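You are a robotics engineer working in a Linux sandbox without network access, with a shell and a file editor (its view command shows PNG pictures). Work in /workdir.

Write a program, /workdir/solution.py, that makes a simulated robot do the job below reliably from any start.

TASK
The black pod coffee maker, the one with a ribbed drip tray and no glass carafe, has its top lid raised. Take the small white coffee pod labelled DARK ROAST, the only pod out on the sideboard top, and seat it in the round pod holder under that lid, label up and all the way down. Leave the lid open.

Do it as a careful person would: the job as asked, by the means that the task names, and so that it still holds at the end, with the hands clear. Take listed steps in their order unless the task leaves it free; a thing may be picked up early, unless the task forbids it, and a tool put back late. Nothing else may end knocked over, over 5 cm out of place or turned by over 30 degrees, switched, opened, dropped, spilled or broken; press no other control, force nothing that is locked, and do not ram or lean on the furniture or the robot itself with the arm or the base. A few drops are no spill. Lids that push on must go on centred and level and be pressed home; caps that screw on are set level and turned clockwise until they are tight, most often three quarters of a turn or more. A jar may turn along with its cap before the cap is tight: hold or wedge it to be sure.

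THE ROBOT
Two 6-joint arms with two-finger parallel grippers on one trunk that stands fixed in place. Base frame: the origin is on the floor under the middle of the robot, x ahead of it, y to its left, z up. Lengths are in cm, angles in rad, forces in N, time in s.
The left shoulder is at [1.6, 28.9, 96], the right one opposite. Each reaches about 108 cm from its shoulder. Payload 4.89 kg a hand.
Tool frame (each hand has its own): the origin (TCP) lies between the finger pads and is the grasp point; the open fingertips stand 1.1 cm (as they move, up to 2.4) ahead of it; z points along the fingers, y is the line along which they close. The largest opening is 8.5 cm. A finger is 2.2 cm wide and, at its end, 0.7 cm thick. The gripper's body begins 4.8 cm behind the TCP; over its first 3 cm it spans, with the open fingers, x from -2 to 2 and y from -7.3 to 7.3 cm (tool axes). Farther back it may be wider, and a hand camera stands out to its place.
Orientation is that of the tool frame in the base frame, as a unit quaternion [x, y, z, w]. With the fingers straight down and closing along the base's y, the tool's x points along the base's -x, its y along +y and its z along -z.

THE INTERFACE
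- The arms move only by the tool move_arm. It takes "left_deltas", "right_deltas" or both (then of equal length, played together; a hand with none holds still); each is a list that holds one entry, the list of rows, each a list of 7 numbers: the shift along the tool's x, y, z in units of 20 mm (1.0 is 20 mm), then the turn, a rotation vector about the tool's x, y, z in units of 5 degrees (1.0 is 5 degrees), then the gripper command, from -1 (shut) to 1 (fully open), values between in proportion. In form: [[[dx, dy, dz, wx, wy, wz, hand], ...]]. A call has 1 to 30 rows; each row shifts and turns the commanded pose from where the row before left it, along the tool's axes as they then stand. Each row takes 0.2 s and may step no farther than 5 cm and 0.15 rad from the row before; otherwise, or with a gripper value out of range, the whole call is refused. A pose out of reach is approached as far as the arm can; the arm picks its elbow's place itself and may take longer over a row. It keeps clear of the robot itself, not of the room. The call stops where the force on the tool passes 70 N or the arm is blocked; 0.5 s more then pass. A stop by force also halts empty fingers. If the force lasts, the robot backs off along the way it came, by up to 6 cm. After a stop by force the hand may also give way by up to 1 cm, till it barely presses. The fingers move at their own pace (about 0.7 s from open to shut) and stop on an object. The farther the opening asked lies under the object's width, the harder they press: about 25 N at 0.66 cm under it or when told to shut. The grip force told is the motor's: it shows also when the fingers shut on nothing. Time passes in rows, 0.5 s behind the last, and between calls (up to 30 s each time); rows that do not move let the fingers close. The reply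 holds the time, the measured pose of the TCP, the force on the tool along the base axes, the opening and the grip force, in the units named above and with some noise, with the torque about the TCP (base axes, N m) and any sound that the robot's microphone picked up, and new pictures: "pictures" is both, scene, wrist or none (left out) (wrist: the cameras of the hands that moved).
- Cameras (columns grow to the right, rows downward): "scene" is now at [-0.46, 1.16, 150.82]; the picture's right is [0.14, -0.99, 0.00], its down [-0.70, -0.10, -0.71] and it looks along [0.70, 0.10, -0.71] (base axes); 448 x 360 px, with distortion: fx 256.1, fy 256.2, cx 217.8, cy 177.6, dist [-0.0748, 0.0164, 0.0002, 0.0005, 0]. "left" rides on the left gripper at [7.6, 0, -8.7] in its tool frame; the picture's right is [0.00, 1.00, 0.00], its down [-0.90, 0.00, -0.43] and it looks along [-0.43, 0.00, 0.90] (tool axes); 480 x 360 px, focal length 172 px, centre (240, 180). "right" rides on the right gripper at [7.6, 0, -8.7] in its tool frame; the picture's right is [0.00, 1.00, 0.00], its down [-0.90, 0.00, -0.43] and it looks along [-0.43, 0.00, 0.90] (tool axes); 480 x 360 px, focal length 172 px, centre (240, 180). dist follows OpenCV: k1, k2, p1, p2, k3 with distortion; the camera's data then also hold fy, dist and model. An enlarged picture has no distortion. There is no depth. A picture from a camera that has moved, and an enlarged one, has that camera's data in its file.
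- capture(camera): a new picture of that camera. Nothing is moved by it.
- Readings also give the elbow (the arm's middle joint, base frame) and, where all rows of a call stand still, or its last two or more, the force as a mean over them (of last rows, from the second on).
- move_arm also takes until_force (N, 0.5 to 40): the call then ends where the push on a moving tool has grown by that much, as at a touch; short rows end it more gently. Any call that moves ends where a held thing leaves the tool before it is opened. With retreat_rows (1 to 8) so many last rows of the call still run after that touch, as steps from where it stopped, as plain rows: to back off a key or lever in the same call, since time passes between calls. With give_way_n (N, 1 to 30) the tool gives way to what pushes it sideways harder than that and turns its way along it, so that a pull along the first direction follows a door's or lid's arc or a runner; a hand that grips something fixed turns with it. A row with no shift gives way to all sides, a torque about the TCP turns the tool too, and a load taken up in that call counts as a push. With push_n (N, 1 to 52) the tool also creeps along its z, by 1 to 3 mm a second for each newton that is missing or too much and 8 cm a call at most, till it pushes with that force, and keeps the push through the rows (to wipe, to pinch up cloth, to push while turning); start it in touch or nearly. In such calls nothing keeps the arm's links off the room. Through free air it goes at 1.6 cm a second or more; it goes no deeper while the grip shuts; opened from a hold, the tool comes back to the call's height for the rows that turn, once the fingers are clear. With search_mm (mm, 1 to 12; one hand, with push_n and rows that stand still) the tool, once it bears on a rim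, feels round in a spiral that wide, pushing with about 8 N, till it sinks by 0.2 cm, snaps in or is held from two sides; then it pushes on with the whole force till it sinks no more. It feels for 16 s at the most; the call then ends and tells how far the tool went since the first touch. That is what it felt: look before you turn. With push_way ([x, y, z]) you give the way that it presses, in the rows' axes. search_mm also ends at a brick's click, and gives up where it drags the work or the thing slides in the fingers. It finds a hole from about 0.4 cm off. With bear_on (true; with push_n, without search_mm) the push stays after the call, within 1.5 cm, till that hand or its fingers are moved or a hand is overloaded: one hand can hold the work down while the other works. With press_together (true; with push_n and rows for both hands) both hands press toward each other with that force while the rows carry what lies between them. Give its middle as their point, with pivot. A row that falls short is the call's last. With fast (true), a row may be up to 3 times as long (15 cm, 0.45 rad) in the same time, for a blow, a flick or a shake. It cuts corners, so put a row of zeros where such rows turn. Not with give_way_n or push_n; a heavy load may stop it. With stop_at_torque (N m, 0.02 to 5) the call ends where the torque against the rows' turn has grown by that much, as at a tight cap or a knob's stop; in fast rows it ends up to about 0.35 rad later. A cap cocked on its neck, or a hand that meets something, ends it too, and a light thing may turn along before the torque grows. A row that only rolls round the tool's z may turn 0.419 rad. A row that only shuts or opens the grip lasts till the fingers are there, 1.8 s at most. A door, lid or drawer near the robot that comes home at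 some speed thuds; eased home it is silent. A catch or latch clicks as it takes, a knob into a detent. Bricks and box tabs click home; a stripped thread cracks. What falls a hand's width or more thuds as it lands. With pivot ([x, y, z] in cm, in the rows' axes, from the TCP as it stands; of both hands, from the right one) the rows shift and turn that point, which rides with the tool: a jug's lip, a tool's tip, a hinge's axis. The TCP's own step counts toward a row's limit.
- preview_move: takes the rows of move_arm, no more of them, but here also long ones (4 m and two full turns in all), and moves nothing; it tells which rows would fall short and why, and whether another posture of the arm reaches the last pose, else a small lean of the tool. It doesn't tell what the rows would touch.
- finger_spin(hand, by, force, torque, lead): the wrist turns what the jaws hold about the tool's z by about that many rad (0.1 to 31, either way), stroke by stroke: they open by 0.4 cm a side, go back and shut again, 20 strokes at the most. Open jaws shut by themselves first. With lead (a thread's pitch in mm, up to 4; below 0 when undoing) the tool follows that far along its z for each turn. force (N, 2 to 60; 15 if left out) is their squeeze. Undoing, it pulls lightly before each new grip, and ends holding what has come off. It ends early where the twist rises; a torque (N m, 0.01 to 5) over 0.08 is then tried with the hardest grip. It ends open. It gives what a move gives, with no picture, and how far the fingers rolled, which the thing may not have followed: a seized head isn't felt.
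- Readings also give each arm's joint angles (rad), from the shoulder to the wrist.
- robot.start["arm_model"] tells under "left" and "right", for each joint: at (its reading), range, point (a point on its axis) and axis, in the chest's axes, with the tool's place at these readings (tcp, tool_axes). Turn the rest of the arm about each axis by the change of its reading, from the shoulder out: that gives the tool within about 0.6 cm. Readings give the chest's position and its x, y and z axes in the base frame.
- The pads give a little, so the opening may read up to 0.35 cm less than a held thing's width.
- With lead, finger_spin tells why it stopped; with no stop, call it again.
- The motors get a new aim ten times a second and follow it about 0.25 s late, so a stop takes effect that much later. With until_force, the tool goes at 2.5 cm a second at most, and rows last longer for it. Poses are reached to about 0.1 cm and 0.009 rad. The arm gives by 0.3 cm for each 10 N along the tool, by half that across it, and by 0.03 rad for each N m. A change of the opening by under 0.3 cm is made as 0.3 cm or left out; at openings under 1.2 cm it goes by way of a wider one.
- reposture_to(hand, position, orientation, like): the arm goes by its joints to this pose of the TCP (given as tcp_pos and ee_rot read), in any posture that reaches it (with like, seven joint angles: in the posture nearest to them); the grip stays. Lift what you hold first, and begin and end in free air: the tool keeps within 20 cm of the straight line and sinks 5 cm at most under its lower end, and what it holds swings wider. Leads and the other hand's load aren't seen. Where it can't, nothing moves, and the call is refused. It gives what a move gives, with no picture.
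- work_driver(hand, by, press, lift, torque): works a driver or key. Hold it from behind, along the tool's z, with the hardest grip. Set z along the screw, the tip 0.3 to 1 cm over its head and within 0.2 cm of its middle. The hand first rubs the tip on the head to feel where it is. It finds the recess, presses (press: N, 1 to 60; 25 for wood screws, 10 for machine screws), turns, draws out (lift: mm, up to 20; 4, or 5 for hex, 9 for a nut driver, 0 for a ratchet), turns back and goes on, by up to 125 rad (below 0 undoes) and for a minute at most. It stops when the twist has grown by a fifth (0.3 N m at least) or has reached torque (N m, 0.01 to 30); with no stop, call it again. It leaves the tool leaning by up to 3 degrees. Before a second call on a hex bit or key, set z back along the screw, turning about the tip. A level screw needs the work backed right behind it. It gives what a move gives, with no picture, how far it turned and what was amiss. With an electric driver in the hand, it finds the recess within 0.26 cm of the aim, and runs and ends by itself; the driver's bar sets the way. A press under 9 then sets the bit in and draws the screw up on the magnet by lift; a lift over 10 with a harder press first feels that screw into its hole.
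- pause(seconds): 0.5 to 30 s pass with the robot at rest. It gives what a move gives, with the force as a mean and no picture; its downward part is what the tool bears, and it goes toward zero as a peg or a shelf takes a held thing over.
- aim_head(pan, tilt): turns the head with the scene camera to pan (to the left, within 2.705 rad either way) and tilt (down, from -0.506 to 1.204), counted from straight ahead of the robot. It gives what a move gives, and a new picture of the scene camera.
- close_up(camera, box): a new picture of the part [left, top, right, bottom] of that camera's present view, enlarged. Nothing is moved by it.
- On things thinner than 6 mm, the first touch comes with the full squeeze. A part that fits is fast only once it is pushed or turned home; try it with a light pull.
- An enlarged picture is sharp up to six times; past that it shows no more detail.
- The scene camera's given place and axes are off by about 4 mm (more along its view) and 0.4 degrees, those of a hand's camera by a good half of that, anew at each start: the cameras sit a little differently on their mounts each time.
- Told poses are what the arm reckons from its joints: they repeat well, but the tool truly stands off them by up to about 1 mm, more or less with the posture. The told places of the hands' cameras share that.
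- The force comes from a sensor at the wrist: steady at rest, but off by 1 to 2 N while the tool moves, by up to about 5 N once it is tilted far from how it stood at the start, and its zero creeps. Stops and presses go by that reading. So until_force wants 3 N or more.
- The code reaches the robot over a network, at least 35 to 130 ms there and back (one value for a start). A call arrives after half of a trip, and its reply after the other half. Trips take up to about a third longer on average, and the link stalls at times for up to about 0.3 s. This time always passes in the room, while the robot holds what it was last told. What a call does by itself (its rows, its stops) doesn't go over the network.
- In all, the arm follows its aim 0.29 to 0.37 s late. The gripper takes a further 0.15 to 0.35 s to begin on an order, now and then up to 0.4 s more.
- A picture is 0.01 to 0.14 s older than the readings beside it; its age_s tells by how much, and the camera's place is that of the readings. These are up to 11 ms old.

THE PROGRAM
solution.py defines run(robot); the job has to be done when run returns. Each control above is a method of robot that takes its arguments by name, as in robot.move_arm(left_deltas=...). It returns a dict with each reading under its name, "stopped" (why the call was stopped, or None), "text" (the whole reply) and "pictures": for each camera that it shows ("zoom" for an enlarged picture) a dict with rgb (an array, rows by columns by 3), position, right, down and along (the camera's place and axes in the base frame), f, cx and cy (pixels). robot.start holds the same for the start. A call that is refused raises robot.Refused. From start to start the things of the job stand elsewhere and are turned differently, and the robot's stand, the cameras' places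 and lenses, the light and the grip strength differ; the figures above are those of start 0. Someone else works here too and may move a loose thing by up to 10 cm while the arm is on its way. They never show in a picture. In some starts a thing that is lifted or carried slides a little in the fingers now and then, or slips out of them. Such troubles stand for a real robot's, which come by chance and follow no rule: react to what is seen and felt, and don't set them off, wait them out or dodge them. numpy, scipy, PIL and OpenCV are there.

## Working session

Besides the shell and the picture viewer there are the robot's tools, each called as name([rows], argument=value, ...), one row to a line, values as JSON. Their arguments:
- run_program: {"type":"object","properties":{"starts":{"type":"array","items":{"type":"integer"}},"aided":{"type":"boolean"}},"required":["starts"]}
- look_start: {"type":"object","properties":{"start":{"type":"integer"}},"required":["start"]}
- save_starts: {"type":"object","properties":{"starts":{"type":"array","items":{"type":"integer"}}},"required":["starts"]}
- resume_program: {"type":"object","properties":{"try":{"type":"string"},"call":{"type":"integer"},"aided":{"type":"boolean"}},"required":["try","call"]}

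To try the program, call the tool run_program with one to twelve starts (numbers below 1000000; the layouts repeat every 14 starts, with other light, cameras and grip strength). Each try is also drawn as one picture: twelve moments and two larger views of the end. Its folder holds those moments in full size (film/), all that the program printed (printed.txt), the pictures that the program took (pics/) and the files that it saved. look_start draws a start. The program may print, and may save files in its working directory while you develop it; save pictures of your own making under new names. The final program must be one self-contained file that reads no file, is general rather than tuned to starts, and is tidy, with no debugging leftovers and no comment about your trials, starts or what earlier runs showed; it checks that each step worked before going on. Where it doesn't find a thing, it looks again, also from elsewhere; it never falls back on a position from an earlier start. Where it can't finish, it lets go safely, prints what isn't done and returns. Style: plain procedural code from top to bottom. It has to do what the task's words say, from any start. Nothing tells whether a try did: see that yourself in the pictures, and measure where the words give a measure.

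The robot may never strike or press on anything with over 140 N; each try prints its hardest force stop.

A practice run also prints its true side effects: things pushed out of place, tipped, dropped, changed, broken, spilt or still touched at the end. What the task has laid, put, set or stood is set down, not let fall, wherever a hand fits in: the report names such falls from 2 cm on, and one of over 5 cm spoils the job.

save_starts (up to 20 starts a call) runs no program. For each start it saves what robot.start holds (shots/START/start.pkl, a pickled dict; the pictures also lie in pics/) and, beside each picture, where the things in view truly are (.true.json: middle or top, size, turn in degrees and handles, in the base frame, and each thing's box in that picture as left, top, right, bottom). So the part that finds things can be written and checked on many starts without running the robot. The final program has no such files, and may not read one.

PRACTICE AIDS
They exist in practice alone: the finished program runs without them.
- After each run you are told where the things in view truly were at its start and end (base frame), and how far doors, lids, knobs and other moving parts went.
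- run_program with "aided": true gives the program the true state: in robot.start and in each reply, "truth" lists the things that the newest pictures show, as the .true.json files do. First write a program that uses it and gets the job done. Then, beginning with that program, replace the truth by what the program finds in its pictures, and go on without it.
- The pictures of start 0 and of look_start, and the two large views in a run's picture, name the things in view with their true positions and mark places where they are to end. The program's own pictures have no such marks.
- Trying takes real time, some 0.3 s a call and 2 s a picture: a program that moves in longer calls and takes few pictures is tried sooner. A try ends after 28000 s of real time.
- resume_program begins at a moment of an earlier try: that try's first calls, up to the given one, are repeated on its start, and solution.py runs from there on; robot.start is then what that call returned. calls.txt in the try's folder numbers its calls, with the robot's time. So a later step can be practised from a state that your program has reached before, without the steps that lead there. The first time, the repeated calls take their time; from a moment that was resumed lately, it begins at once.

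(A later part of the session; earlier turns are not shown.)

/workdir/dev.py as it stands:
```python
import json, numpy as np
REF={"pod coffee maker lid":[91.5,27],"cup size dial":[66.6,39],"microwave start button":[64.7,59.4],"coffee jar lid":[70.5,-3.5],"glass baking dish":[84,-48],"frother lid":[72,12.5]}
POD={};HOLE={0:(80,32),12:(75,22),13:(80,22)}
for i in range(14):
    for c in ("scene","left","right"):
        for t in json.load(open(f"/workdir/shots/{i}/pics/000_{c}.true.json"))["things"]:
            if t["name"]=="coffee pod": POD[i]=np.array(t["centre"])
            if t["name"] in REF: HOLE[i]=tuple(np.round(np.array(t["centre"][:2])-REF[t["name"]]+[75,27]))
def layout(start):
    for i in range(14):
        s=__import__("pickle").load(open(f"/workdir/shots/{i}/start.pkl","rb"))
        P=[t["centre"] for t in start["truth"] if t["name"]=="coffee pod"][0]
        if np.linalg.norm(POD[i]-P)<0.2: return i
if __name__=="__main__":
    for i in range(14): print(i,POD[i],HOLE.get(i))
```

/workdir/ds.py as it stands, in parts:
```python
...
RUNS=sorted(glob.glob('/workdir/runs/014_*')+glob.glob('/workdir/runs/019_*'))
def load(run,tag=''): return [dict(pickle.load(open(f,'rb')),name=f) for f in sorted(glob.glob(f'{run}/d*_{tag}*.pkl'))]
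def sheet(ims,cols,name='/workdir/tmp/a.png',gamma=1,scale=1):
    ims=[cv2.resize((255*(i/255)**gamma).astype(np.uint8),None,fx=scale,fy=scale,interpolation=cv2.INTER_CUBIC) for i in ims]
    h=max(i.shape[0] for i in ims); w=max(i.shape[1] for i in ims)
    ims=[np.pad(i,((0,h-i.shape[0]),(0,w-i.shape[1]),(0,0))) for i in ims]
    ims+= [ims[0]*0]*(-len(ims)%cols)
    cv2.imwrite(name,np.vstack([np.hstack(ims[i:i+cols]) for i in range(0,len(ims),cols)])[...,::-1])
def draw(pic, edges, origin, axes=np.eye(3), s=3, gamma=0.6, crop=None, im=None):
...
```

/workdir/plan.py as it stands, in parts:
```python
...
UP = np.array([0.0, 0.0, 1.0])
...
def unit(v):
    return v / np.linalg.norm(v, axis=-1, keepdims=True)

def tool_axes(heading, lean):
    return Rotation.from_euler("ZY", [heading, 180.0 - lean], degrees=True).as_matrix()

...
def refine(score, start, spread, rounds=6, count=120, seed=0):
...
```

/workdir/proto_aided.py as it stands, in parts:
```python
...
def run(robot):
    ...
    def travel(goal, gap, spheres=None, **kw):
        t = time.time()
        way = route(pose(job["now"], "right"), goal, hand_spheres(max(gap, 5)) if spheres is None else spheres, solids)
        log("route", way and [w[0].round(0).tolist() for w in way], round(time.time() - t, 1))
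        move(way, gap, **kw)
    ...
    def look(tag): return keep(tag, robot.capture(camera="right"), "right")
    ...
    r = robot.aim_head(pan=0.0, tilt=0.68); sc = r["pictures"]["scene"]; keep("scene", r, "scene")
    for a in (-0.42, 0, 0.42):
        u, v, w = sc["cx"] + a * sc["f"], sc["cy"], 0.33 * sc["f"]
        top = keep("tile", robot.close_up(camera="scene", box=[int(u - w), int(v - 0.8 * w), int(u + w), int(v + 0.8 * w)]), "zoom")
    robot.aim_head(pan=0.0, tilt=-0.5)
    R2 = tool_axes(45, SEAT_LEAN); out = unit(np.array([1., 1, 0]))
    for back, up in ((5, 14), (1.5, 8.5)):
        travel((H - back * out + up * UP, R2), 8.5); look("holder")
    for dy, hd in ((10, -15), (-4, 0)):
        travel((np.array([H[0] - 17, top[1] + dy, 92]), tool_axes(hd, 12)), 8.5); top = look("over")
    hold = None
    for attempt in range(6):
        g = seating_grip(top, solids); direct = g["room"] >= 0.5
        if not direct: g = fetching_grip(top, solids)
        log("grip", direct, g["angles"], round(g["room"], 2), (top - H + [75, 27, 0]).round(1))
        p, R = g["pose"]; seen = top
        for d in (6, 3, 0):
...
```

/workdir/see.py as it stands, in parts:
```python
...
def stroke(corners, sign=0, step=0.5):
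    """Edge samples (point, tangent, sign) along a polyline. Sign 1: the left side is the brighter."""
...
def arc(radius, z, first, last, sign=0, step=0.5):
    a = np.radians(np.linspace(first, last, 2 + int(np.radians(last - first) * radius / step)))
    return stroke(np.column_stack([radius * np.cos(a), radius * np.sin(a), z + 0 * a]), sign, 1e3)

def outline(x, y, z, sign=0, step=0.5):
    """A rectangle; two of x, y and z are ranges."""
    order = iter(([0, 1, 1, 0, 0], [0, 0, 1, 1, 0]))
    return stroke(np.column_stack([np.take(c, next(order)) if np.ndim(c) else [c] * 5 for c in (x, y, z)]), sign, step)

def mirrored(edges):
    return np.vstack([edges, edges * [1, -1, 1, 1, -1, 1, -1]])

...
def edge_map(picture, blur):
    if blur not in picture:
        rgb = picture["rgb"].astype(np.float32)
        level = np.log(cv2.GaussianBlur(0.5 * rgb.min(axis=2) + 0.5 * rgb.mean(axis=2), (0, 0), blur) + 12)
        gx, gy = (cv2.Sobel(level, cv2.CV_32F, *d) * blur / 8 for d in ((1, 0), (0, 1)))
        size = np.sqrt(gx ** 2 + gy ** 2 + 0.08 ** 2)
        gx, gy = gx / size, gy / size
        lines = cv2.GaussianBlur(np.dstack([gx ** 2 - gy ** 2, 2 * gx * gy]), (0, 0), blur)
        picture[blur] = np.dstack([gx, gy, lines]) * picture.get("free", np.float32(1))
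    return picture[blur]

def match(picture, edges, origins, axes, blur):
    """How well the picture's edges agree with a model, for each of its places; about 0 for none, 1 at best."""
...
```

View /workdir/tmp/a.png

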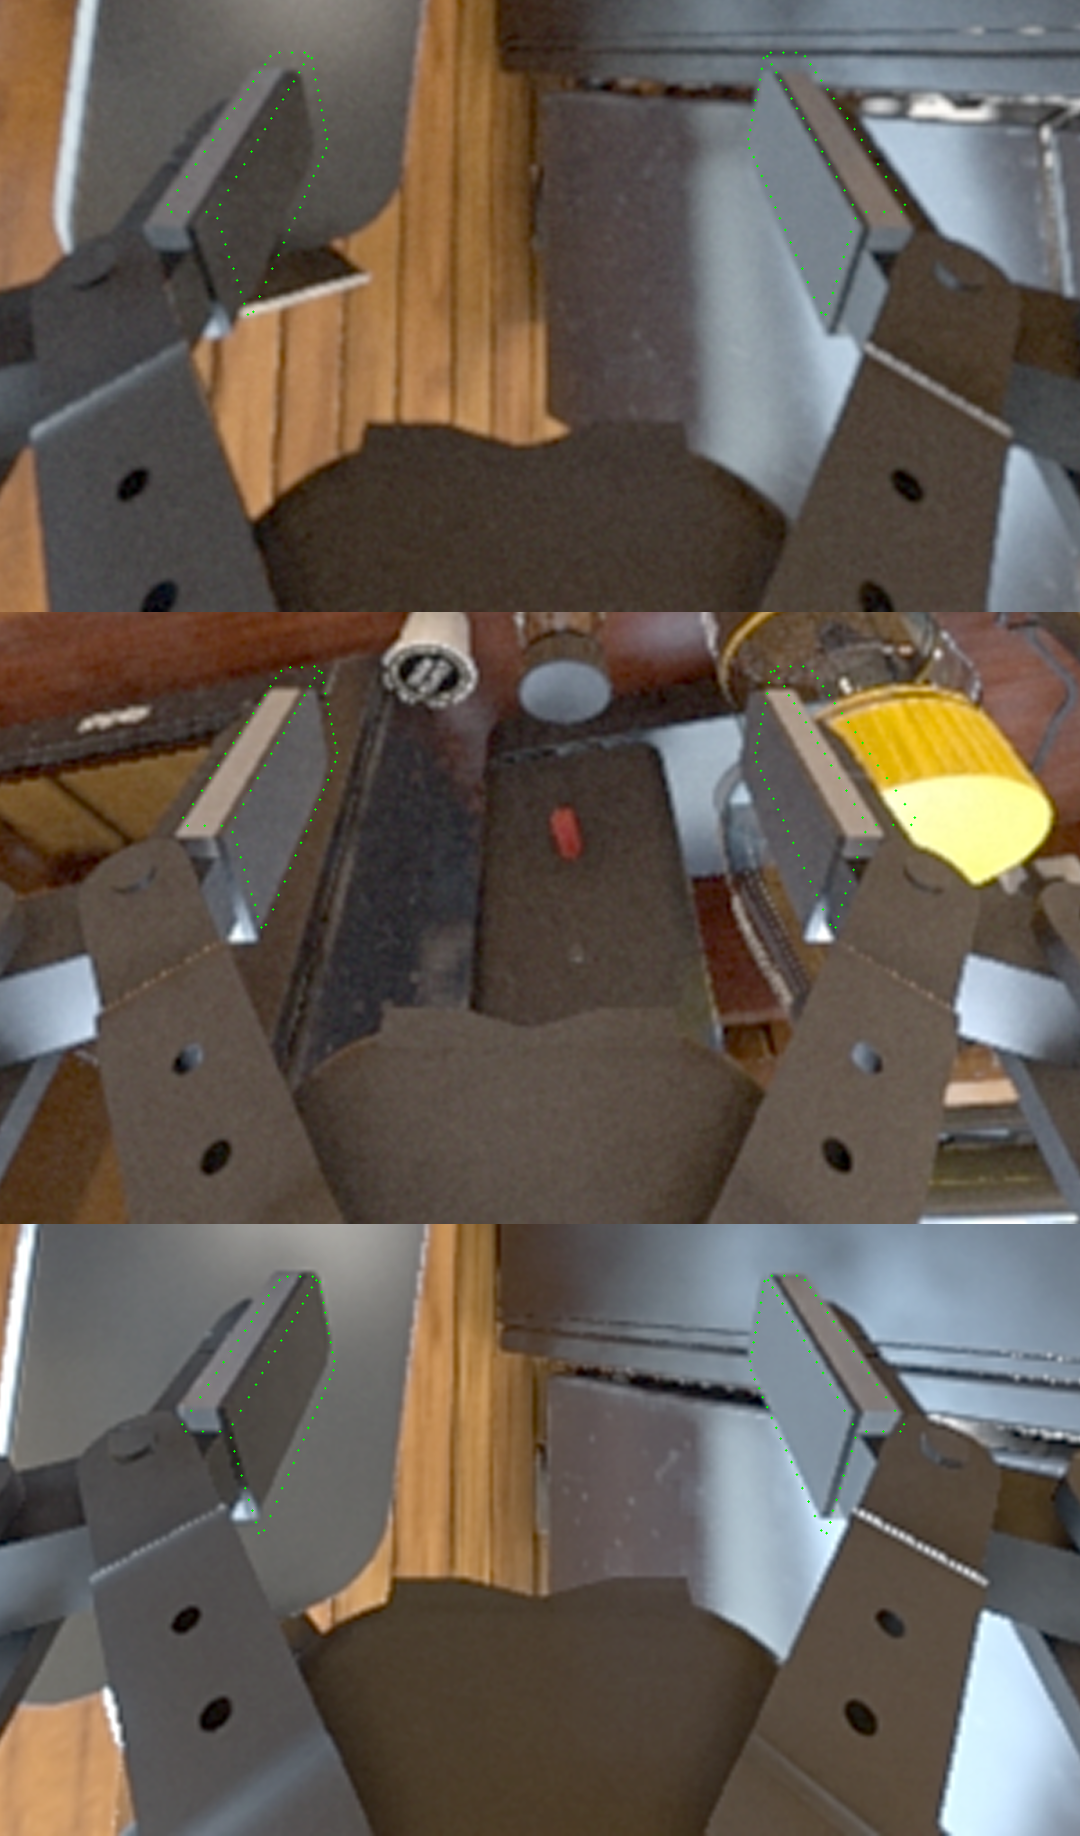

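```bash
cd /workdir && cat >> see.py <<'E'

def pod_edges(elevation):
    """The pod as seen from +x; the origin is the middle of its label."""
    hidden = min(3.5, 0.4 + 1.3 * max(0.0, np.tan(elevation)))
    parts = [mirrored(stroke([[0, 1.85, -4.3], [0, 2.2 - 0.08 * hidden, -hidden]], 1, 0.2)),
             arc(1.8, -4.4, -65, 65, 1, 0.2), arc(2.43, 0, -70, 70, -1, 0.2)]
    if elevation > 0.3:
        parts += [arc(2.17, 0, 0, 360, 1, 0.5), arc(1.9, 0, 0, 360, -1, 0.5)]
    return np.vstack(parts)

def facing(picture, origins, axis):
    toward = picture["position"] - origins
    y = unit(np.cross(axis, toward))
    return np.stack([np.cross(y, axis), y, np.broadcast_to(axis, y.shape)], axis=-1)

def match_pod(picture, tops, axes, blur):
    elevation = np.arcsin(unit(picture["position"] - tops.mean(axis=0))[2])
    return match(picture, pod_edges(elevation), tops, facing(picture, tops, axes), blur)

def finger_edges(a=4.36, b=4.95, z0=-2.65, z1=1.1):
    return mirrored(np.vstack([outline(1.1, (a, b), (z0, z1), 0, 0.2),
        stroke([[1.1, 4.25, z1], [-1.1, 4.25, z1], [-1.1, 4.25, z0]], 0, 0.3)]))
E
cat > tmp/cal.py <<'E'
import sys; sys.path.insert(0,'/workdir')
from ds import *
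from see import *
np.set_printoptions(precision=2,suppress=True,linewidth=200)
D=[]
for r in RUNS:
    a=load(r); F=finger_edges()
    pics=[p for p in a if p['gap']>8.4 and ('holder' in p['name'] or 'over' in p['name'])]
    def sc(d,blur): return np.mean([match(p,F,p['tcp'][0]+d@p['tcp'][1].T,p['tcp'][1],blur) for p in pics],axis=0)
    d,s=refine(lambda d:sc(d,2.0),[0,0,0],[.25]*3,5,200); d,s=refine(lambda d:sc(d,0.8),d,[.08]*3,6,150)
    res=[];ss=[]
    for p in a:
        if not any(t in p['name'] for t in('near','held','hover')): continue
        top=np.array(p['pod']['centre'])+2.2*UP
        t,q=refine(lambda t:match_pod(p,t,UP,2.0),top,[.3]*3,5,150); t,q=refine(lambda t:match_pod(p,t,UP,0.8),t,[.1]*3,6,150)
        ss.append(q)
        if q>0.45: res.append(p['tcp'][1].T@(t-top))
    res=np.array(res); D.append(np.median(res,0)-d)
    print(r[-7:],'finger',d,round(s,2),'pod',np.median(res,0),'sd',res.std(0),'diff',D[-1],np.array(ss))
print(np.mean(D,0),np.std(D,0))
E
time python3 tmp/cal.py
```

```text
_start0 finger [ 0.09 -0.08 -0.39] 0.49 pod [ 0.1  -0.05 -0.41] sd [0.32 0.03 0.34] diff [ 0.01  0.03 -0.02] [0.94 0.88 0.66 0.56 0.77]
start11 finger [ 0.17 -0.07 -0.03] 0.46 pod [ 0.16 -0.17  0.2 ] sd [0.04 0.02 0.09] diff [-0.01 -0.09  0.22] [0.59 0.55 0.32 0.56 0.54 0.14 0.57 0.54 0.21 0.59 0.56 0.22 0.57 0.58 0.25 0.52 0.58 0.29]
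_start2 finger [ 0.31 -0.3  -0.76] 0.42 pod [ 0.1  -0.42 -0.63] sd [0.16 0.14 0.4 ] diff [-0.21 -0.12  0.13] [0.8  0.85 0.88 0.87 0.89 0.79 0.93 0.89 0.74 0.63 0.59]
_start9 finger [ 0.32 -0.06 -0.74] 0.44 pod [ 0.16  0.04 -0.33] sd [0.08 0.05 0.27] diff [-0.16  0.1   0.41] [0.85 0.88 0.91 0.91 0.91 0.85 0.92 0.91 0.75 0.62 0.59]
start41 finger [-0.23 -0.02  0.06] 0.49 pod [-0.32  0.07  0.41] sd [0.15 0.01 0.28] diff [-0.09  0.09  0.35] [0.93 0.91 0.65 0.66 0.71]
start43 finger [ 0.17 -0.11  0.07] 0.5 pod [ 0.09 -0.11  0.21] sd [0.14 0.07 0.32] diff [-0.08  0.01  0.14] [0.93 0.87 0.73 0.58 0.69]
start44 finger [0.16 0.03 0.21] 0.43 pod [0.21 0.08 0.33] sd [0.07 0.03 0.15] diff [0.05 0.05 0.12] [0.2  0.77 0.79 0.81 0.8  0.77 0.7  0.89 0.89 0.72 0.6  0.78]
start46 finger [ 0.11 -0.23 -0.47] 0.44 pod [ 0.03 -0.14 -0.38] sd [0.14 0.06 0.58] diff [-0.08  0.09  0.1 ] [0.9  0.82 0.62 0.56 0.72]
start48 finger [ 0.3  -0.09 -0.21] 0.43 pod [ 0.23 -0.15  0.12] sd [0.08 0.02 0.1 ] diff [-0.08 -0.06  0.33] [0.23 0.47 0.27 0.25 0.87 0.78 0.91 0.91 0.8  0.64 0.71]
start49 finger [-0.12 -0.12  0.27] 0.46 pod [-0.17 -0.07  0.45] sd [0.07 0.02 0.09] diff [-0.05  0.05  0.17] [0.83 0.91 0.91 0.92 0.92 0.85 0.92 0.9  0.76 0.64 0.69]
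start50 finger [-0.23  0.2   0.26] 0.46 pod [-0.37  0.21  0.39] sd [0.12 0.06 0.14] diff [-0.15  0.01  0.13] [0.91 0.9  0.64 0.64 0.65]
start51 finger [-0.39 -0.2   0.08] 0.43 pod [-0.6  -0.25  0.03] sd [0.11 0.06 0.17] diff [-0.21 -0.04 -0.05] [0.29 0.32 0.28 0.11 0.12 0.89 0.72 0.9  0.86 0.75 0.62 0.67]
start53 finger [ 0.36 -0.01 -0.1 ] 0.45 pod [0.25 0.02 0.04] sd [0.07 0.02 0.12] diff [-0.1   0.03  0.14] [0.13 0.3  0.08 0.13 0.12 0.81 0.73 0.93 0.9  0.76 0.63 0.65]
start54 finger [ 0.17 -0.17  0.21] 0.49 pod [ 0.05 -0.14  0.41] sd [0.11 0.04 0.15] diff [-0.12  0.03  0.2 ] [0.93 0.89 0.71 0.75 0.72]
[-0.09  0.01  0.17] [0.07 0.07 0.13]
real	0m7.474s
user	0m7.463s
sys	0m0.170s
```

```bash
cd /workdir && grep -h "^hold" runs/019_*/log.txt | grep -v holder; python3 - <<'E'
s=open('see.py').read()
s=s.replace("""        level = np.log(cv2.GaussianBlur(0.5 * rgb.min(axis=2) + 0.5 * rgb.mean(axis=2), (0, 0), blur) + 12)
        gx, gy = (cv2.Sobel(level, cv2.CV_32F, *d) * blur / 8 for d in ((1, 0), (0, 1)))
""","""        level = cv2.GaussianBlur(0.5 * rgb.min(axis=2) + 0.5 * rgb.mean(axis=2), (0, 0), blur)
        gain = blur / 8 / (cv2.GaussianBlur(level, (0, 0), 6) + 12)
        gx, gy = (gain * cv2.Sobel(level, cv2.CV_32F, *d) for d in ((1, 0), (0, 1)))
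""")
open('see.py','w').write(s)
E
cat > tmp/cal2.py <<'E'
import sys; sys.path.insert(0,'/workdir')
from ds import *
from see import *
from scipy.optimize import minimize
np.set_printoptions(precision=2,suppress=True,linewidth=200)
P=[[p for p in load(r) if p['gap']>8.4 and ('holder' in p['name'] or 'over' in p['name'])] for r in RUNS]
def model(v):
    a,b,z0,z1,c,x=v
    return mirrored(np.vstack([stroke([[1.1,a,z0],[1.1,a,z1]],0,.2),stroke([[1.1,b,z0],[1.1,b,z1]],0,.2),stroke([[1.1,a,z0],[1.1,b,z0]],0,.1),stroke([[1.1,a,z1],[1.1,b,z1]],0,.1),
        stroke([[1.1, c, z1], [x, c, z1], [x, c, z0]], 0, 0.3)]))
def sc(pics,F,d,blur): return np.mean([match(p,F,p['tcp'][0]+d@p['tcp'][1].T,p['tcp'][1],blur) for p in pics],axis=0)
v=np.array([4.36,4.95,-2.65,1.1,4.25,-1.1])
for it in range(3):
    F=model(v); ds=[]
    for pics in P:
        d,s=refine(lambda d:sc(pics,F,d,2.0),[0,0,0],[.3]*3,5,200); d,s=refine(lambda d:sc(pics,F,d,0.8),d,[.1]*3,6,150); ds.append(d)
    f=lambda v:-np.mean([sc(pics,model(v),d[None],0.8)[0] for pics,d in zip(P,ds)])
    r=minimize(f,v,method='Nelder-Mead',options=dict(initial_simplex=np.vstack([v,v+0.08*np.eye(6)]),maxfev=150)); v=r.x
    print(v,r.fun,np.mean(ds,0),np.std(ds,0))
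E
time python3 tmp/cal2.py
```

```text
hold [-0.9 -0.1  0.7] [-0.8 -0.1  0.6]
hold [-0.9  0.   0.7] [-0.9  0.   0.7]
hold [-0.8 -0.   0.7] [-0.4 -0.   1. ]
hold [-0.9  0.   0.6] [-0.9  0.   0.6]
hold [-0.8  0.1  0.6] [-0.8  0.1  0.6]
hold [-0.9 -0.   0.6] [-0.9 -0.   0.5]
hold [-0.9  0.   0.7] [-0.9 -0.1  0.7]
hold [-0.8 -0.   0.7] [-0.8  0.   0.7]
hold [-0.9 -0.   0.7] [-0.8 -0.   0.7]
hold [-0.8 -0.   0.7] [-0.9 -0.   0.6]
[ 4.39  4.94 -2.57  0.99  4.19 -1.  ] -0.44227147102355957 [ 0.08 -0.09 -0.18] [0.22 0.12 0.31]
[ 4.39  4.93 -2.55  0.95  4.15 -0.88] -0.47166791558265686 [ 0.08 -0.09 -0.08] [0.23 0.12 0.33]
[ 4.4   4.93 -2.52  0.85  4.12 -0.81] -0.47870248556137085 [ 0.08 -0.09 -0.08] [0.23 0.12 0.33]
real	0m6.918s
user	0m6.771s
sys	0m0.328s
```

```bash
cd /workdir && python3 - <<'E'
s=open('see.py').read()
s=s[:s.index("def finger_edges")]+'''FINGERS = mirrored(np.vstack([outline(1.1, (4.38, 4.94), (-2.6, 1.0), 0, 0.15),
                              stroke([[1.1, 4.2, 1.0], [-1.0, 4.2, 1.0], [-1.0, 4.2, -2.6]], 0, 0.3)]))

def settle(score, start, spread):
    """Refines a rough place on blurred edges, then on sharp ones."""
    rough, _ = refine(lambda trials: score(trials, 2.0), start, spread, 6, 250)
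    return refine(lambda trials: score(trials, 0.8), rough, 0.3 * np.array(spread), 7, 200)

def mount_error(pictures):
    def score(shifts, blur):
        return np.mean([match(p, FINGERS, p["tcp"][0] + shifts @ p["tcp"][1].T, p["tcp"][1], blur) for p in pictures], axis=0)
    return settle(score, np.zeros(3), [0.35] * 3)
'''
open('see.py','w').write(s)
E
cat >> ds.py <<'E'
def loadcal(run):
    import see
    a=load(run); d,s=see.mount_error([dict(p) for p in a if p['gap']>8.4 and ('holder' in p['name'] or 'over' in p['name'])])
    for p in a:
        p['tag']=p['name'].split('_')[-1][:-4]
        if p['tag'] not in('scene','tile'): p['position']=p['position']-p['tcp'][1]@d
    return a
E
cat > tmp/cal.py <<'E'
import sys; sys.path.insert(0,'/workdir')
from ds import *
from see import *
import collections
np.set_printoptions(precision=2,suppress=True,linewidth=200)
res=collections.defaultdict(list)
for r in RUNS:
    for p in loadcal(r):
        if p['tag'] in('scene','tile','holder','low'): continue
        top=np.array(p['pod']['centre'])+2.2*UP
        t,q=settle(lambda t,b:match_pod(p,t,UP,b),top,[.3]*3)
        steep=p['position'][2]-top[2]>0.4*np.linalg.norm(p['position']-top)
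        if q>0.45 or p['tag']=='seated': res[p['tag'],bool(steep)].append([*(p['tcp'][1].T@(t-top)),*(t-top),q])
for k,v in sorted(res.items()):
    v=np.array(v); print(k,len(v),'mean',v.mean(0),'sd',v.std(0),'max',np.abs(v[:,3:6]).max(0),'minq',v[:,6].min().round(2))
E
time python3 tmp/cal.py
```

```text
('held', False) 13 mean [-0.29  0.09  0.54  0.62  0.09 -0.05  0.6 ] sd [0.27 0.11 0.55 0.55 0.11 0.27 0.05] max [1.65 0.24 0.73] minq 0.54
('held', True) 11 mean [-0.08  0.02  0.16  0.08 -0.06 -0.13  0.87] sd [0.08 0.09 0.07 0.1  0.11 0.06 0.05] max [0.23 0.23 0.2 ] minq 0.78
('hover', False) 13 mean [-0.01  0.07  0.04 -0.02  0.08 -0.01  0.7 ] sd [0.09 0.07 0.15 0.13 0.13 0.06 0.04] max [0.24 0.31 0.12] minq 0.63
('near0', False) 13 mean [-0.22  0.05  0.21  0.3   0.05  0.07  0.7 ] sd [0.17 0.11 0.24 0.28 0.1  0.08 0.07] max [0.96 0.3  0.23] minq 0.54
('near0', True) 4 mean [-0.07  0.01  0.18  0.07 -0.09 -0.15  0.88] sd [0.11 0.09 0.05 0.13 0.09 0.02 0.04] max [0.21 0.23 0.18] minq 0.81
('near3', False) 13 mean [-0.12  0.01  0.14  0.19  0.01  0.02  0.89] sd [0.07 0.04 0.09 0.1  0.04 0.05 0.02] max [0.33 0.07 0.11] minq 0.82
('near3', True) 10 mean [-0.05 -0.05  0.22  0.02 -0.08 -0.21  0.68] sd [0.09 0.08 0.05 0.1  0.09 0.04 0.16] max [0.21 0.28 0.28] minq 0.47
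('near6', False) 13 mean [-0.08  0.01  0.04  0.08  0.01  0.04  0.92] sd [0.07 0.04 0.14 0.14 0.04 0.07 0.01] max [0.27 0.08 0.19] minq 0.9
('near6', True) 16 mean [-0.05 -0.02  0.14  0.03 -0.04 -0.12  0.71] sd [0.12 0.1  0.31 0.16 0.12 0.29 0.13] max [0.36 0.31 0.91] minq 0.47
('over', True) 28 mean [ 0.05 -0.01 -0.23 -0.1  -0.    0.22  0.54] sd [0.15 0.11 0.24 0.17 0.12 0.23 0.04] max [0.48 0.36 0.68] minq 0.45
('seated', True) 26 mean [-0.01  0.06  0.11  0.03  0.11 -0.05  0.62] sd [0.08 0.08 0.1  0.08 0.07 0.1  0.03] max [0.26 0.26 0.22] minq 0.57
real	0m10.692s
user	0m10.610s
sys	0m0.284s
```

```bash
cd /workdir && cat > models.py <<'E'
from see import *
DECK_HEIGHT = 31.4
DECK = np.vstack([outline((-2.75, 2.75), (-2.7, 2.7), -0.1, 0, 0.25),
                  mirrored(np.vstack([stroke([[2.75, 2.75, 0], [13, 2.75, 0]]),
                                      stroke([[-2.75, 2.75, 0], [-5.7, 2.75, 0], [-5.7, 2.75, -4.1]], 0, 0.3),
                                      stroke([[13, 6.6, -0.1], [-5.6, 6.6, -0.1], [-5.6, 0, -0.1]]),
                                      stroke([[-5.7, 6.6, -4.1], [-5.7, 0, -4.1]])]))])
MACHINE = np.vstack([DECK[::2], outline((-5.5, 5.5), (-5.5, 5.5), -28.8, 1, 1.0),
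                     *[stroke([[1.4 * i, -4.7, -28.8], [1.4 * i, 4.7, -28.8]], 0, 1.5) for i in range(-3, 4)],
                     outline(-7, (10.35, 13.65), (-5.25, -3.75), 0, 0.7)])
OVEN = np.vstack([outline(0, (-44, 0), (2, 31), 0, 1.5), outline(0, (-33, -3), (5.7, 27.8), 0, 1.5),
                  stroke([[-4, -32, 28.9], [-4, -4.3, 28.9]], 0, 1), stroke([[0, 0, 31], [25, 0, 31]], 0, 1.5), stroke([[0, 0, 2], [12, 0, 2]], 0, 1.0)])
DRIP = np.vstack([outline(0.5, (0.2, 11.7), (4.5, 40), 0, 1.5), outline(0.5, (3.2, 8), (29.55, 31.45), 0, 0.5), outline(-0.8, (5, 6), (9, 12), 0, 0.5),
                  stroke([[0, 0, 0], [0, 14, 0]], 0, 1), stroke([[0, 0, 4.5], [0, 14, 4.5]], 0, 1)])
SPICE = np.vstack([arc(2.0, 10.1, 0, 360), mirrored(stroke([[0, 2.2, 1.5], [0, 2.2, 5]], 1)), arc(2.2, 1.5, -70, 70, 1), arc(2.2, 5, -70, 70, -1)])
COFFEE = np.vstack([arc(3.85, 18.1, 0, 360), arc(3.85, 15.1, -80, 80, 1), mirrored(stroke([[0, 4.5, 2], [0, 4.5, 11]])), arc(4.5, 2, -70, 70, 1), arc(4.5, 3.5, -70, 70, -1)])
EDGE = np.vstack([stroke([[0, -40, z], [0, 40, z]], 0, 2) for z in (0, -2.5)])
REFPOS = {"MACHINE": [75, 27, 101.4], "OVEN": [71, -26, 70], "DRIP": [80.5, -23, 70], "SPICE": [69, -15, 70], "COFFEE": [70.5, -3.5, 70], "EDGE": [64.3, -15, 70]}
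E
python3 - <<'E'
from ds import *
from models import *
import models
a=loadcal(RUNS[8]); T=[p for p in a if p['tag']=='tile']; sh=a[0]['H']-[75,27,101.4]
t,q=settle(lambda t,b:match(T[0],MACHINE,t,np.eye(3),b),a[0]['H'],[1,1,1]); print(t-a[0]['H'],q); sh=sh+t-a[0]['H']
ims=[]
for p in T:
    im=None
    for k,v in REFPOS.items():
        ax=facing(p,v+sh,UP) if k in('SPICE','COFFEE') else np.eye(3)
        im=draw(p,getattr(models,k),v+sh,ax,s=2,im=im)
    ims.append(im)
sh=a[0]['H']-[75,27,101.4]
p=a[7]; im=None
for k,v in REFPOS.items():
    ax=facing(p,v+sh,UP) if k in('SPICE','COFFEE') else np.eye(3)
    im=draw(p,getattr(models,k),v+sh,ax,s=3,im=im)
ims.append(im[300:1016,300:1196])
sheet(ims,2)
E
```

```text
[-0.35538874 -0.22780174 -0.03644079] 0.6247972
```

View /workdir/tmp/a.png

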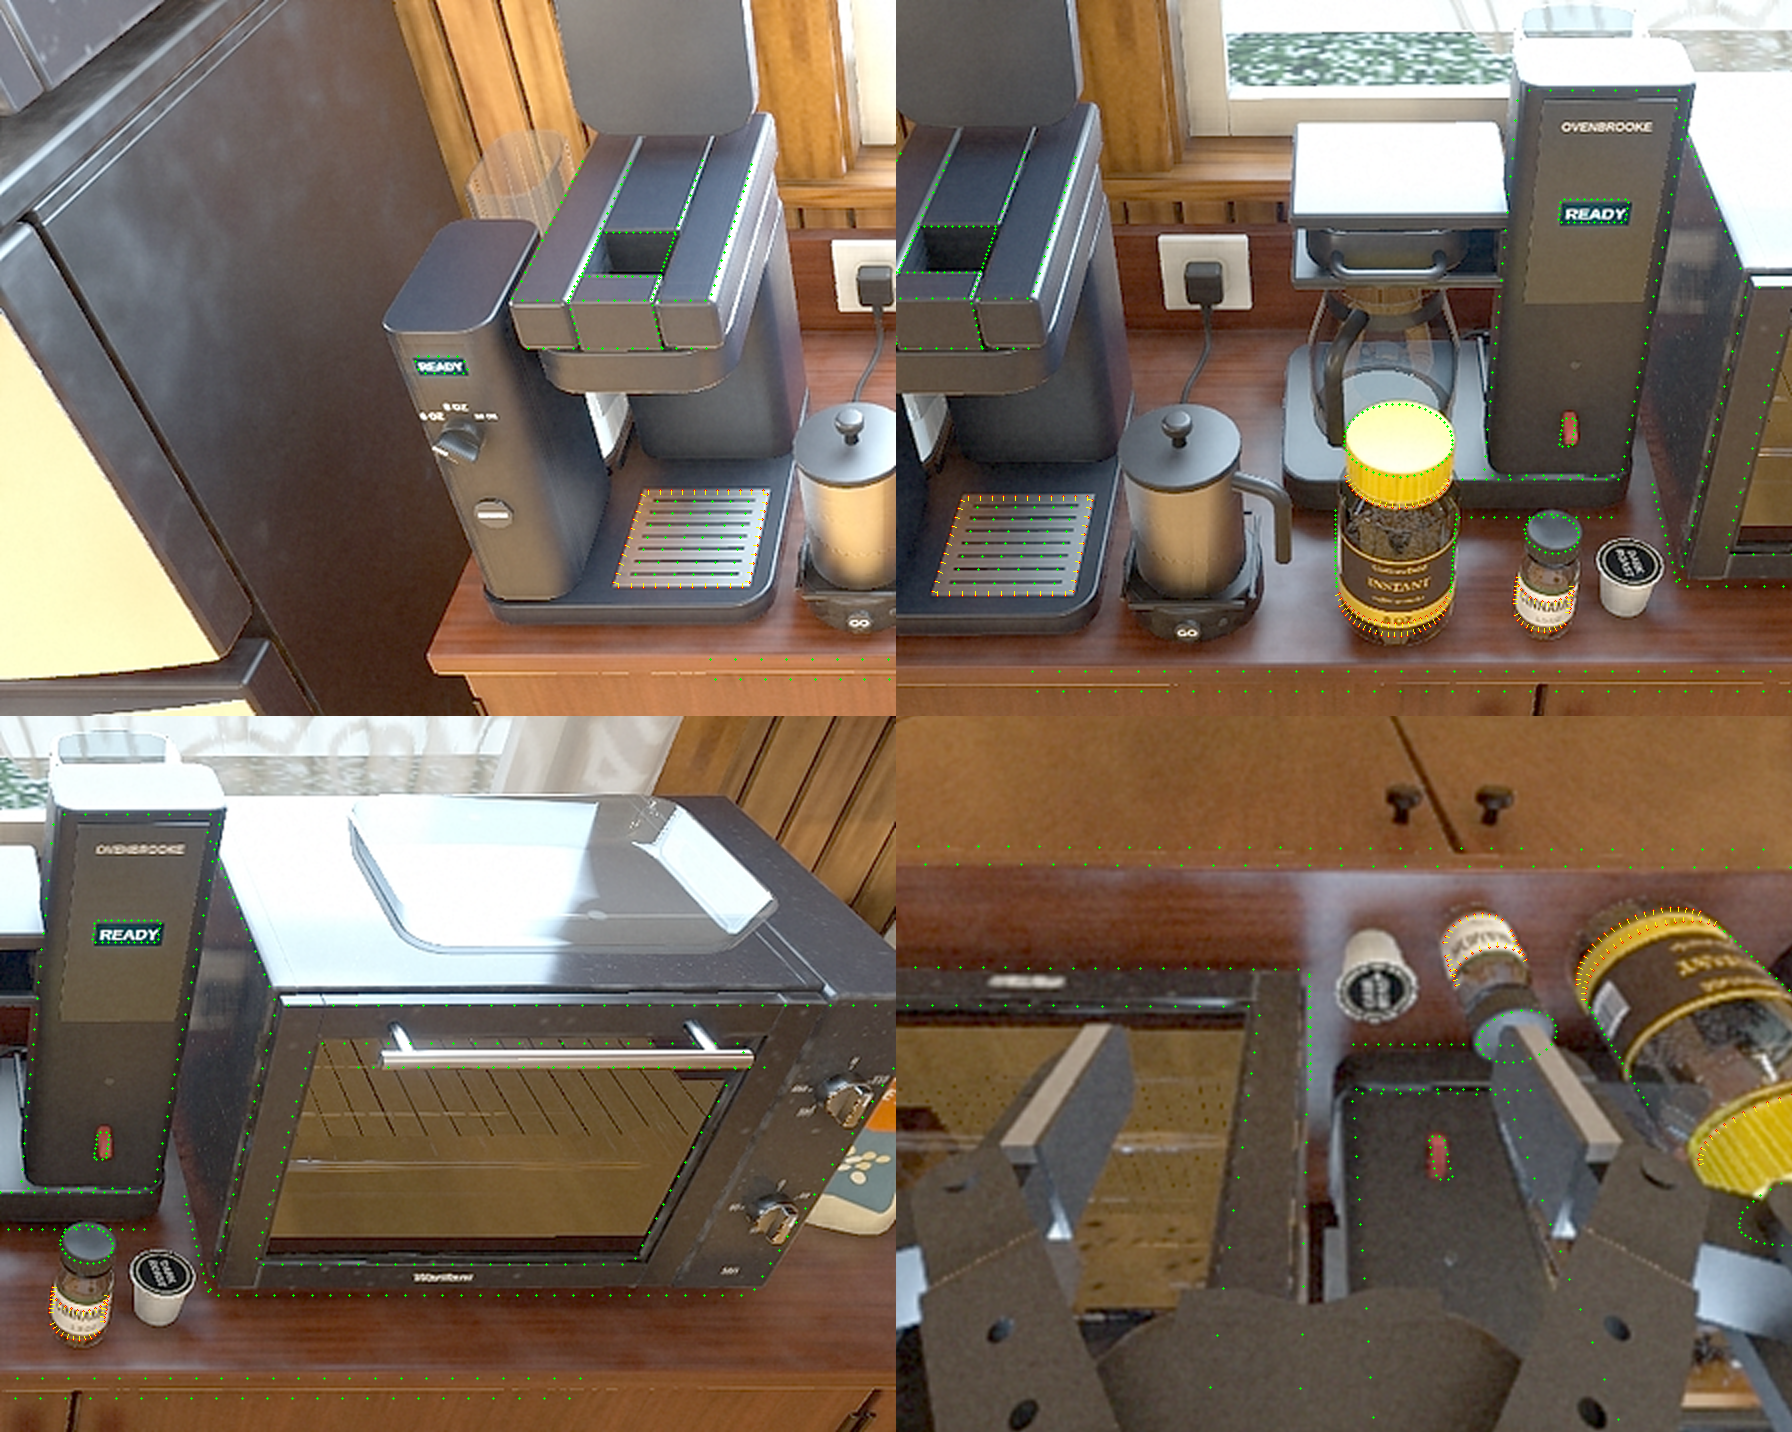

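```bash
cd /workdir && python3 - <<'E'
s=open('proto_aided.py').read()
s=s[:s.index("    for dy, hd in")]+'''    for dx,dy,z,hd,ln in ((-17,8,90,0,45),(-17,-8,90,0,45),(-17,0,84,0,55),(-17,12,88,-25,40),(-17,-12,88,20,40),(-15,0,95,0,30),(-18,0,78,0,60)):
        travel((np.array([H[0]+dx, top[1] + dy, z]), tool_axes(hd, ln)), 8.5); top = look("over")
'''
open('solution.py','w').write(s)
E
```

```text
(no output)
```

run_program(starts=[58,62,59], aided=true)

```text
start 58: the program ran to its end; ended at 32 s after 25 calls; force stops 0; side effects: none; picture: runs/020_start58/film.png
truly, at the start (base frame, cm): coffee pod middle [64.9, -22.7, 72.2], turned -169.0 degrees; coffee jar lid middle [65.5, -3.5, 86.6], turned -90.0 degrees; cup size dial middle [61.6, 39.0, 91.0], turned to 0.0 degrees (shut 0.0, open 100.0); frother lid middle [67.0, 12.5, 86.6], turned -90.0 degrees; pod coffee maker lid middle [86.5, 27.0, 112.9], turned to 100.0 degrees (shut 0.0, open 100.0)
truly, at the end (base frame, cm): coffee pod middle [64.9, -22.7, 72.2], turned -169.0 degrees; spice jar cap middle [64.0, -15.0, 79.3], turned -90.0 degrees; spice jar middle [64.0, -15.0, 74.9], turned -90.0 degrees; instant coffee jar middle [65.5, -3.5, 78.9], turned -90.0 degrees; brew switch middle [74.8, -17.5, 80.5], turned to -0.0 degrees (shut 0.0, open 50.0); coffee jar lid middle [65.5, -3.5, 86.6], turned -90.0 degrees; toaster oven door middle [66.7, -44.6, 86.9], turned to -0.0 degrees (shut 0.0, open 88.0); drip coffee maker middle [85.0, -9.0, 90.0], turned -90.0 degrees; frother jug middle [66.2, 10.3, 79.5], turned -110.0 degrees; coffee carafe middle [82.4, -1.8, 81.7], turned -115.0 degrees; milk frother base middle [67.0, 12.5, 72.1], turned -90.0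 degrees; frother lid middle [67.0, 12.5, 86.6], turned -90.0 degrees; drip coffee maker water tank middle [89.5, -17.5, 91.0], turned -90.0 degrees; filter basket middle [83.2, -2.8, 94.6], slid to 0.0 (shut 0.0, open 11.5); cup size dial middle [61.6, 39.0, 91.0], turned to 0.0 degrees (shut 0.0, open 100.0); glass baking dish middle [79.0, -48.0, 103.0], turned -90.0 degrees
truly, parts that move: cup size dial turns from 0 (shut) to 100 (open) degrees: 0 at the start, 0 to 0 on the way, 0 at the end; pod coffee maker lid turns from 0 (shut) to 100 (open) degrees: 100 at the start, 100 to 100 on the way, 100 at the end; microwave start button slides from 0 (shut) to 2 (open) mm: -0 at the start, -0 to -0 on the way, -0 at the end; microwave stop button slides from 0 (shut) to 2 (open) mm: -0 at the start, -0 to -0 on the way, -0 at the end; brew button slides from 0 (shut) to 2 (open) mm: -0 at the start, -0 to -0 on the way, -0 at the end; filter basket slides from 0 (shut) to 115 (open) mm: 0 at the start, 0 to 0 on the way, 0 at the end; brew switch turns from 0 (shut) to 50 (open) degrees: -0 at the start, -0 to -0 on the way, -0 at the end; toaster oven door turns from 0 (shut) to 88 (open) degrees: -0 at the start, -0 to -0 on the way, -0 at the end

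start 62: the program ran to its end; ended at 29 s after 25 calls; force stops 0; side effects: none; picture: runs/020_start62/film.png
truly, at the start (base frame, cm): coffee pod middle [70.9, -21.6, 72.2], turned -171.0 degrees; coffee jar lid middle [70.5, -3.5, 86.6], turned -90.0 degrees; spice jar cap middle [69.0, -15.0, 79.3], turned -90.0 degrees
truly, at the end (base frame, cm): coffee pod middle [70.9, -21.6, 72.2], turned -171.0 degrees; spice jar cap middle [69.0, -15.0, 79.3], turned -90.0 degrees; spice jar middle [69.0, -15.0, 74.9], turned -90.0 degrees; instant coffee jar middle [70.5, -3.5, 78.9], turned -90.0 degrees; brew switch middle [79.8, -17.5, 80.5], turned to -0.0 degrees (shut 0.0, open 50.0); coffee jar lid middle [70.5, -3.5, 86.6], turned -90.0 degrees; toaster oven door middle [71.7, -44.6, 86.9], turned to -0.0 degrees (shut 0.0, open 88.0); drip coffee maker middle [90.0, -9.0, 90.0], turned -90.0 degrees; frother jug middle [71.2, 10.3, 79.5], turned -110.0 degrees; coffee carafe middle [87.4, -1.8, 81.7], turned -115.0 degrees; milk frother base middle [72.0, 12.5, 72.1], turned -90.0 degrees; frother lid middle [72.0, 12.5, 86.6], turned -90.0 degrees; drip coffee maker water tank middle [94.5, -17.5, 91.0], turned -90.0 degrees; filter basket middle [88.2, -2.8, 94.6], slid to 0.0 (shut 0.0, open 11.5); glass baking dish middle [84.0, -48.0, 103.0], turned -90.0 degrees
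truly, parts that move: microwave start button slides from 0 (shut) to 2 (open) mm: -0 at the start, -0 to -0 on the way, -0 at the end; microwave time dial turns from 0 (shut) to 330 (open) degrees: 0 at the start, 0 to 0 on the way, 0 at the end; microwave stop button slides from 0 (shut) to 2 (open) mm: -0 at the start, -0 to -0 on the way, -0 at the end; pod coffee maker lid turns from 0 (shut) to 100 (open) degrees: 100 at the start, 100 to 100 on the way, 100 at the end; cup size dial turns from 0 (shut) to 100 (open) degrees: 0 at the start, 0 to 0 on the way, 0 at the end; brew button slides from 0 (shut) to 2 (open) mm: -0 at the start, -0 to -0 on the way, -0 at the end; filter basket slides from 0 (shut) to 115 (open) mm: 0 at the start, 0 to 0 on the way, 0 at the end; brew switch turns from 0 (shut) to 50 (open) degrees: -0 at the start, -0 to -0 on the way, -0 at the end

start 59: the program ran to its end; ended at 29 s after 25 calls; force stops 0; side effects: none; picture: runs/020_start59/film.png
truly, at the start (base frame, cm): coffee pod middle [66.8, -25.3, 72.2], turned 101.0 degrees; microwave start button middle [64.7, 59.4, 120.8], slid to -0.0 (shut 0.0, open 0.2); cup size dial middle [66.6, 39.0, 91.0], turned to 0.0 degrees (shut 0.0, open 100.0); microwave time dial middle [63.8, 61.6, 131.4], turned to 0.0 degrees (shut 0.0, open 330.0); microwave stop button middle [64.7, 63.8, 120.8], slid to -0.0 (shut 0.0, open 0.2); pod coffee maker lid middle [91.5, 27.0, 112.9], turned to 100.0 degrees (shut 0.0, open 100.0); brew button middle [67.6, 39.0, 83.0], slid to -0.0 (shut 0.0, open 0.2); frother lid middle [72.0, 12.5, 86.6], turned -90.0 degrees
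truly, at the end (base frame, cm): coffee pod middle [66.8, -25.3, 72.2], turned 101.0 degrees; spice jar cap middle [69.0, -15.0, 79.3], turned -90.0 degrees; spice jar middle [69.0, -15.0, 74.9], turned -90.0 degrees; brew switch middle [79.8, -17.5, 80.5], turned to -0.0 degrees (shut 0.0, open 50.0); instant coffee jar middle [70.5, -3.5, 78.9], turned -90.0 degrees; toaster oven door middle [71.7, -44.6, 86.9], turned to -0.0 degrees (shut 0.0, open 88.0); coffee jar lid middle [70.5, -3.5, 86.6], turned -90.0 degrees; drip coffee maker middle [90.0, -9.0, 90.0], turned -90.0 degrees; coffee carafe middle [87.4, -1.8, 81.7], turned -115.0 degrees; frother jug middle [71.2, 10.3, 79.5], turned -110.0 degrees; drip coffee maker water tank middle [94.5, -17.5, 91.0], turned -90.0 degrees; milk frother base middle [72.0, 12.5, 72.1], turned -90.0 degrees; frother lid middle [72.0, 12.5, 86.6], turned -90.0 degrees; filter basket middle [88.2, -2.8, 94.6], slid to 0.0 (shut 0.0, open 11.5); glass baking dish middle [84.0, -48.0, 103.0], turned -90.0 degrees; toaster oven timer dial middle [70.2, -67.2, 81.2], turned to 0.0 degrees (shut 0.0, open 270.0)
truly, parts that move: microwave start button slides from 0 (shut) to 2 (open) mm: -0 at the start, -0 to -0 on the way, -0 at the end; cup size dial turns from 0 (shut) to 100 (open) degrees: 0 at the start, 0 to 0 on the way, 0 at the end; microwave time dial turns from 0 (shut) to 330 (open) degrees: 0 at the start, 0 to 0 on the way, 0 at the end; microwave stop button slides from 0 (shut) to 2 (open) mm: -0 at the start, -0 to -0 on the way, -0 at the end; pod coffee maker lid turns from 0 (shut) to 100 (open) degrees: 100 at the start, 100 to 100 on the way, 100 at the end; brew button slides from 0 (shut) to 2 (open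) mm: -0 at the start, -0 to -0 on the way, -0 at the end; filter basket slides from 0 (shut) to 115 (open) mm: 0 at the start, 0 to 0 on the way, 0 at the end; brew switch turns from 0 (shut) to 50 (open) degrees: -0 at the start, -0 to -0 on the way, -0 at the end
```

```bash
cd /workdir && cat > tmp/ov.py <<'E'
import sys; sys.path.insert(0,'/workdir')
from ds import *
from models import *
import models
a=loadcal('/workdir/runs/020_start62'); sh=a[0]['H']-[75,27,101.4]
ims=[]
for i in map(int,sys.argv[1:]):
    p=a[i]; im=None
    for k,v in REFPOS.items():
        ax=facing(p,v+sh,UP) if k in('SPICE','COFFEE') else np.eye(3)
        im=draw(p,getattr(models,k),v+sh,ax,s=2,im=im)
    ims.append(im[::-1,::-1])
sheet(ims,2)
E
python3 tmp/ov.py 6 7 8 12
```

```text
(no output)
```

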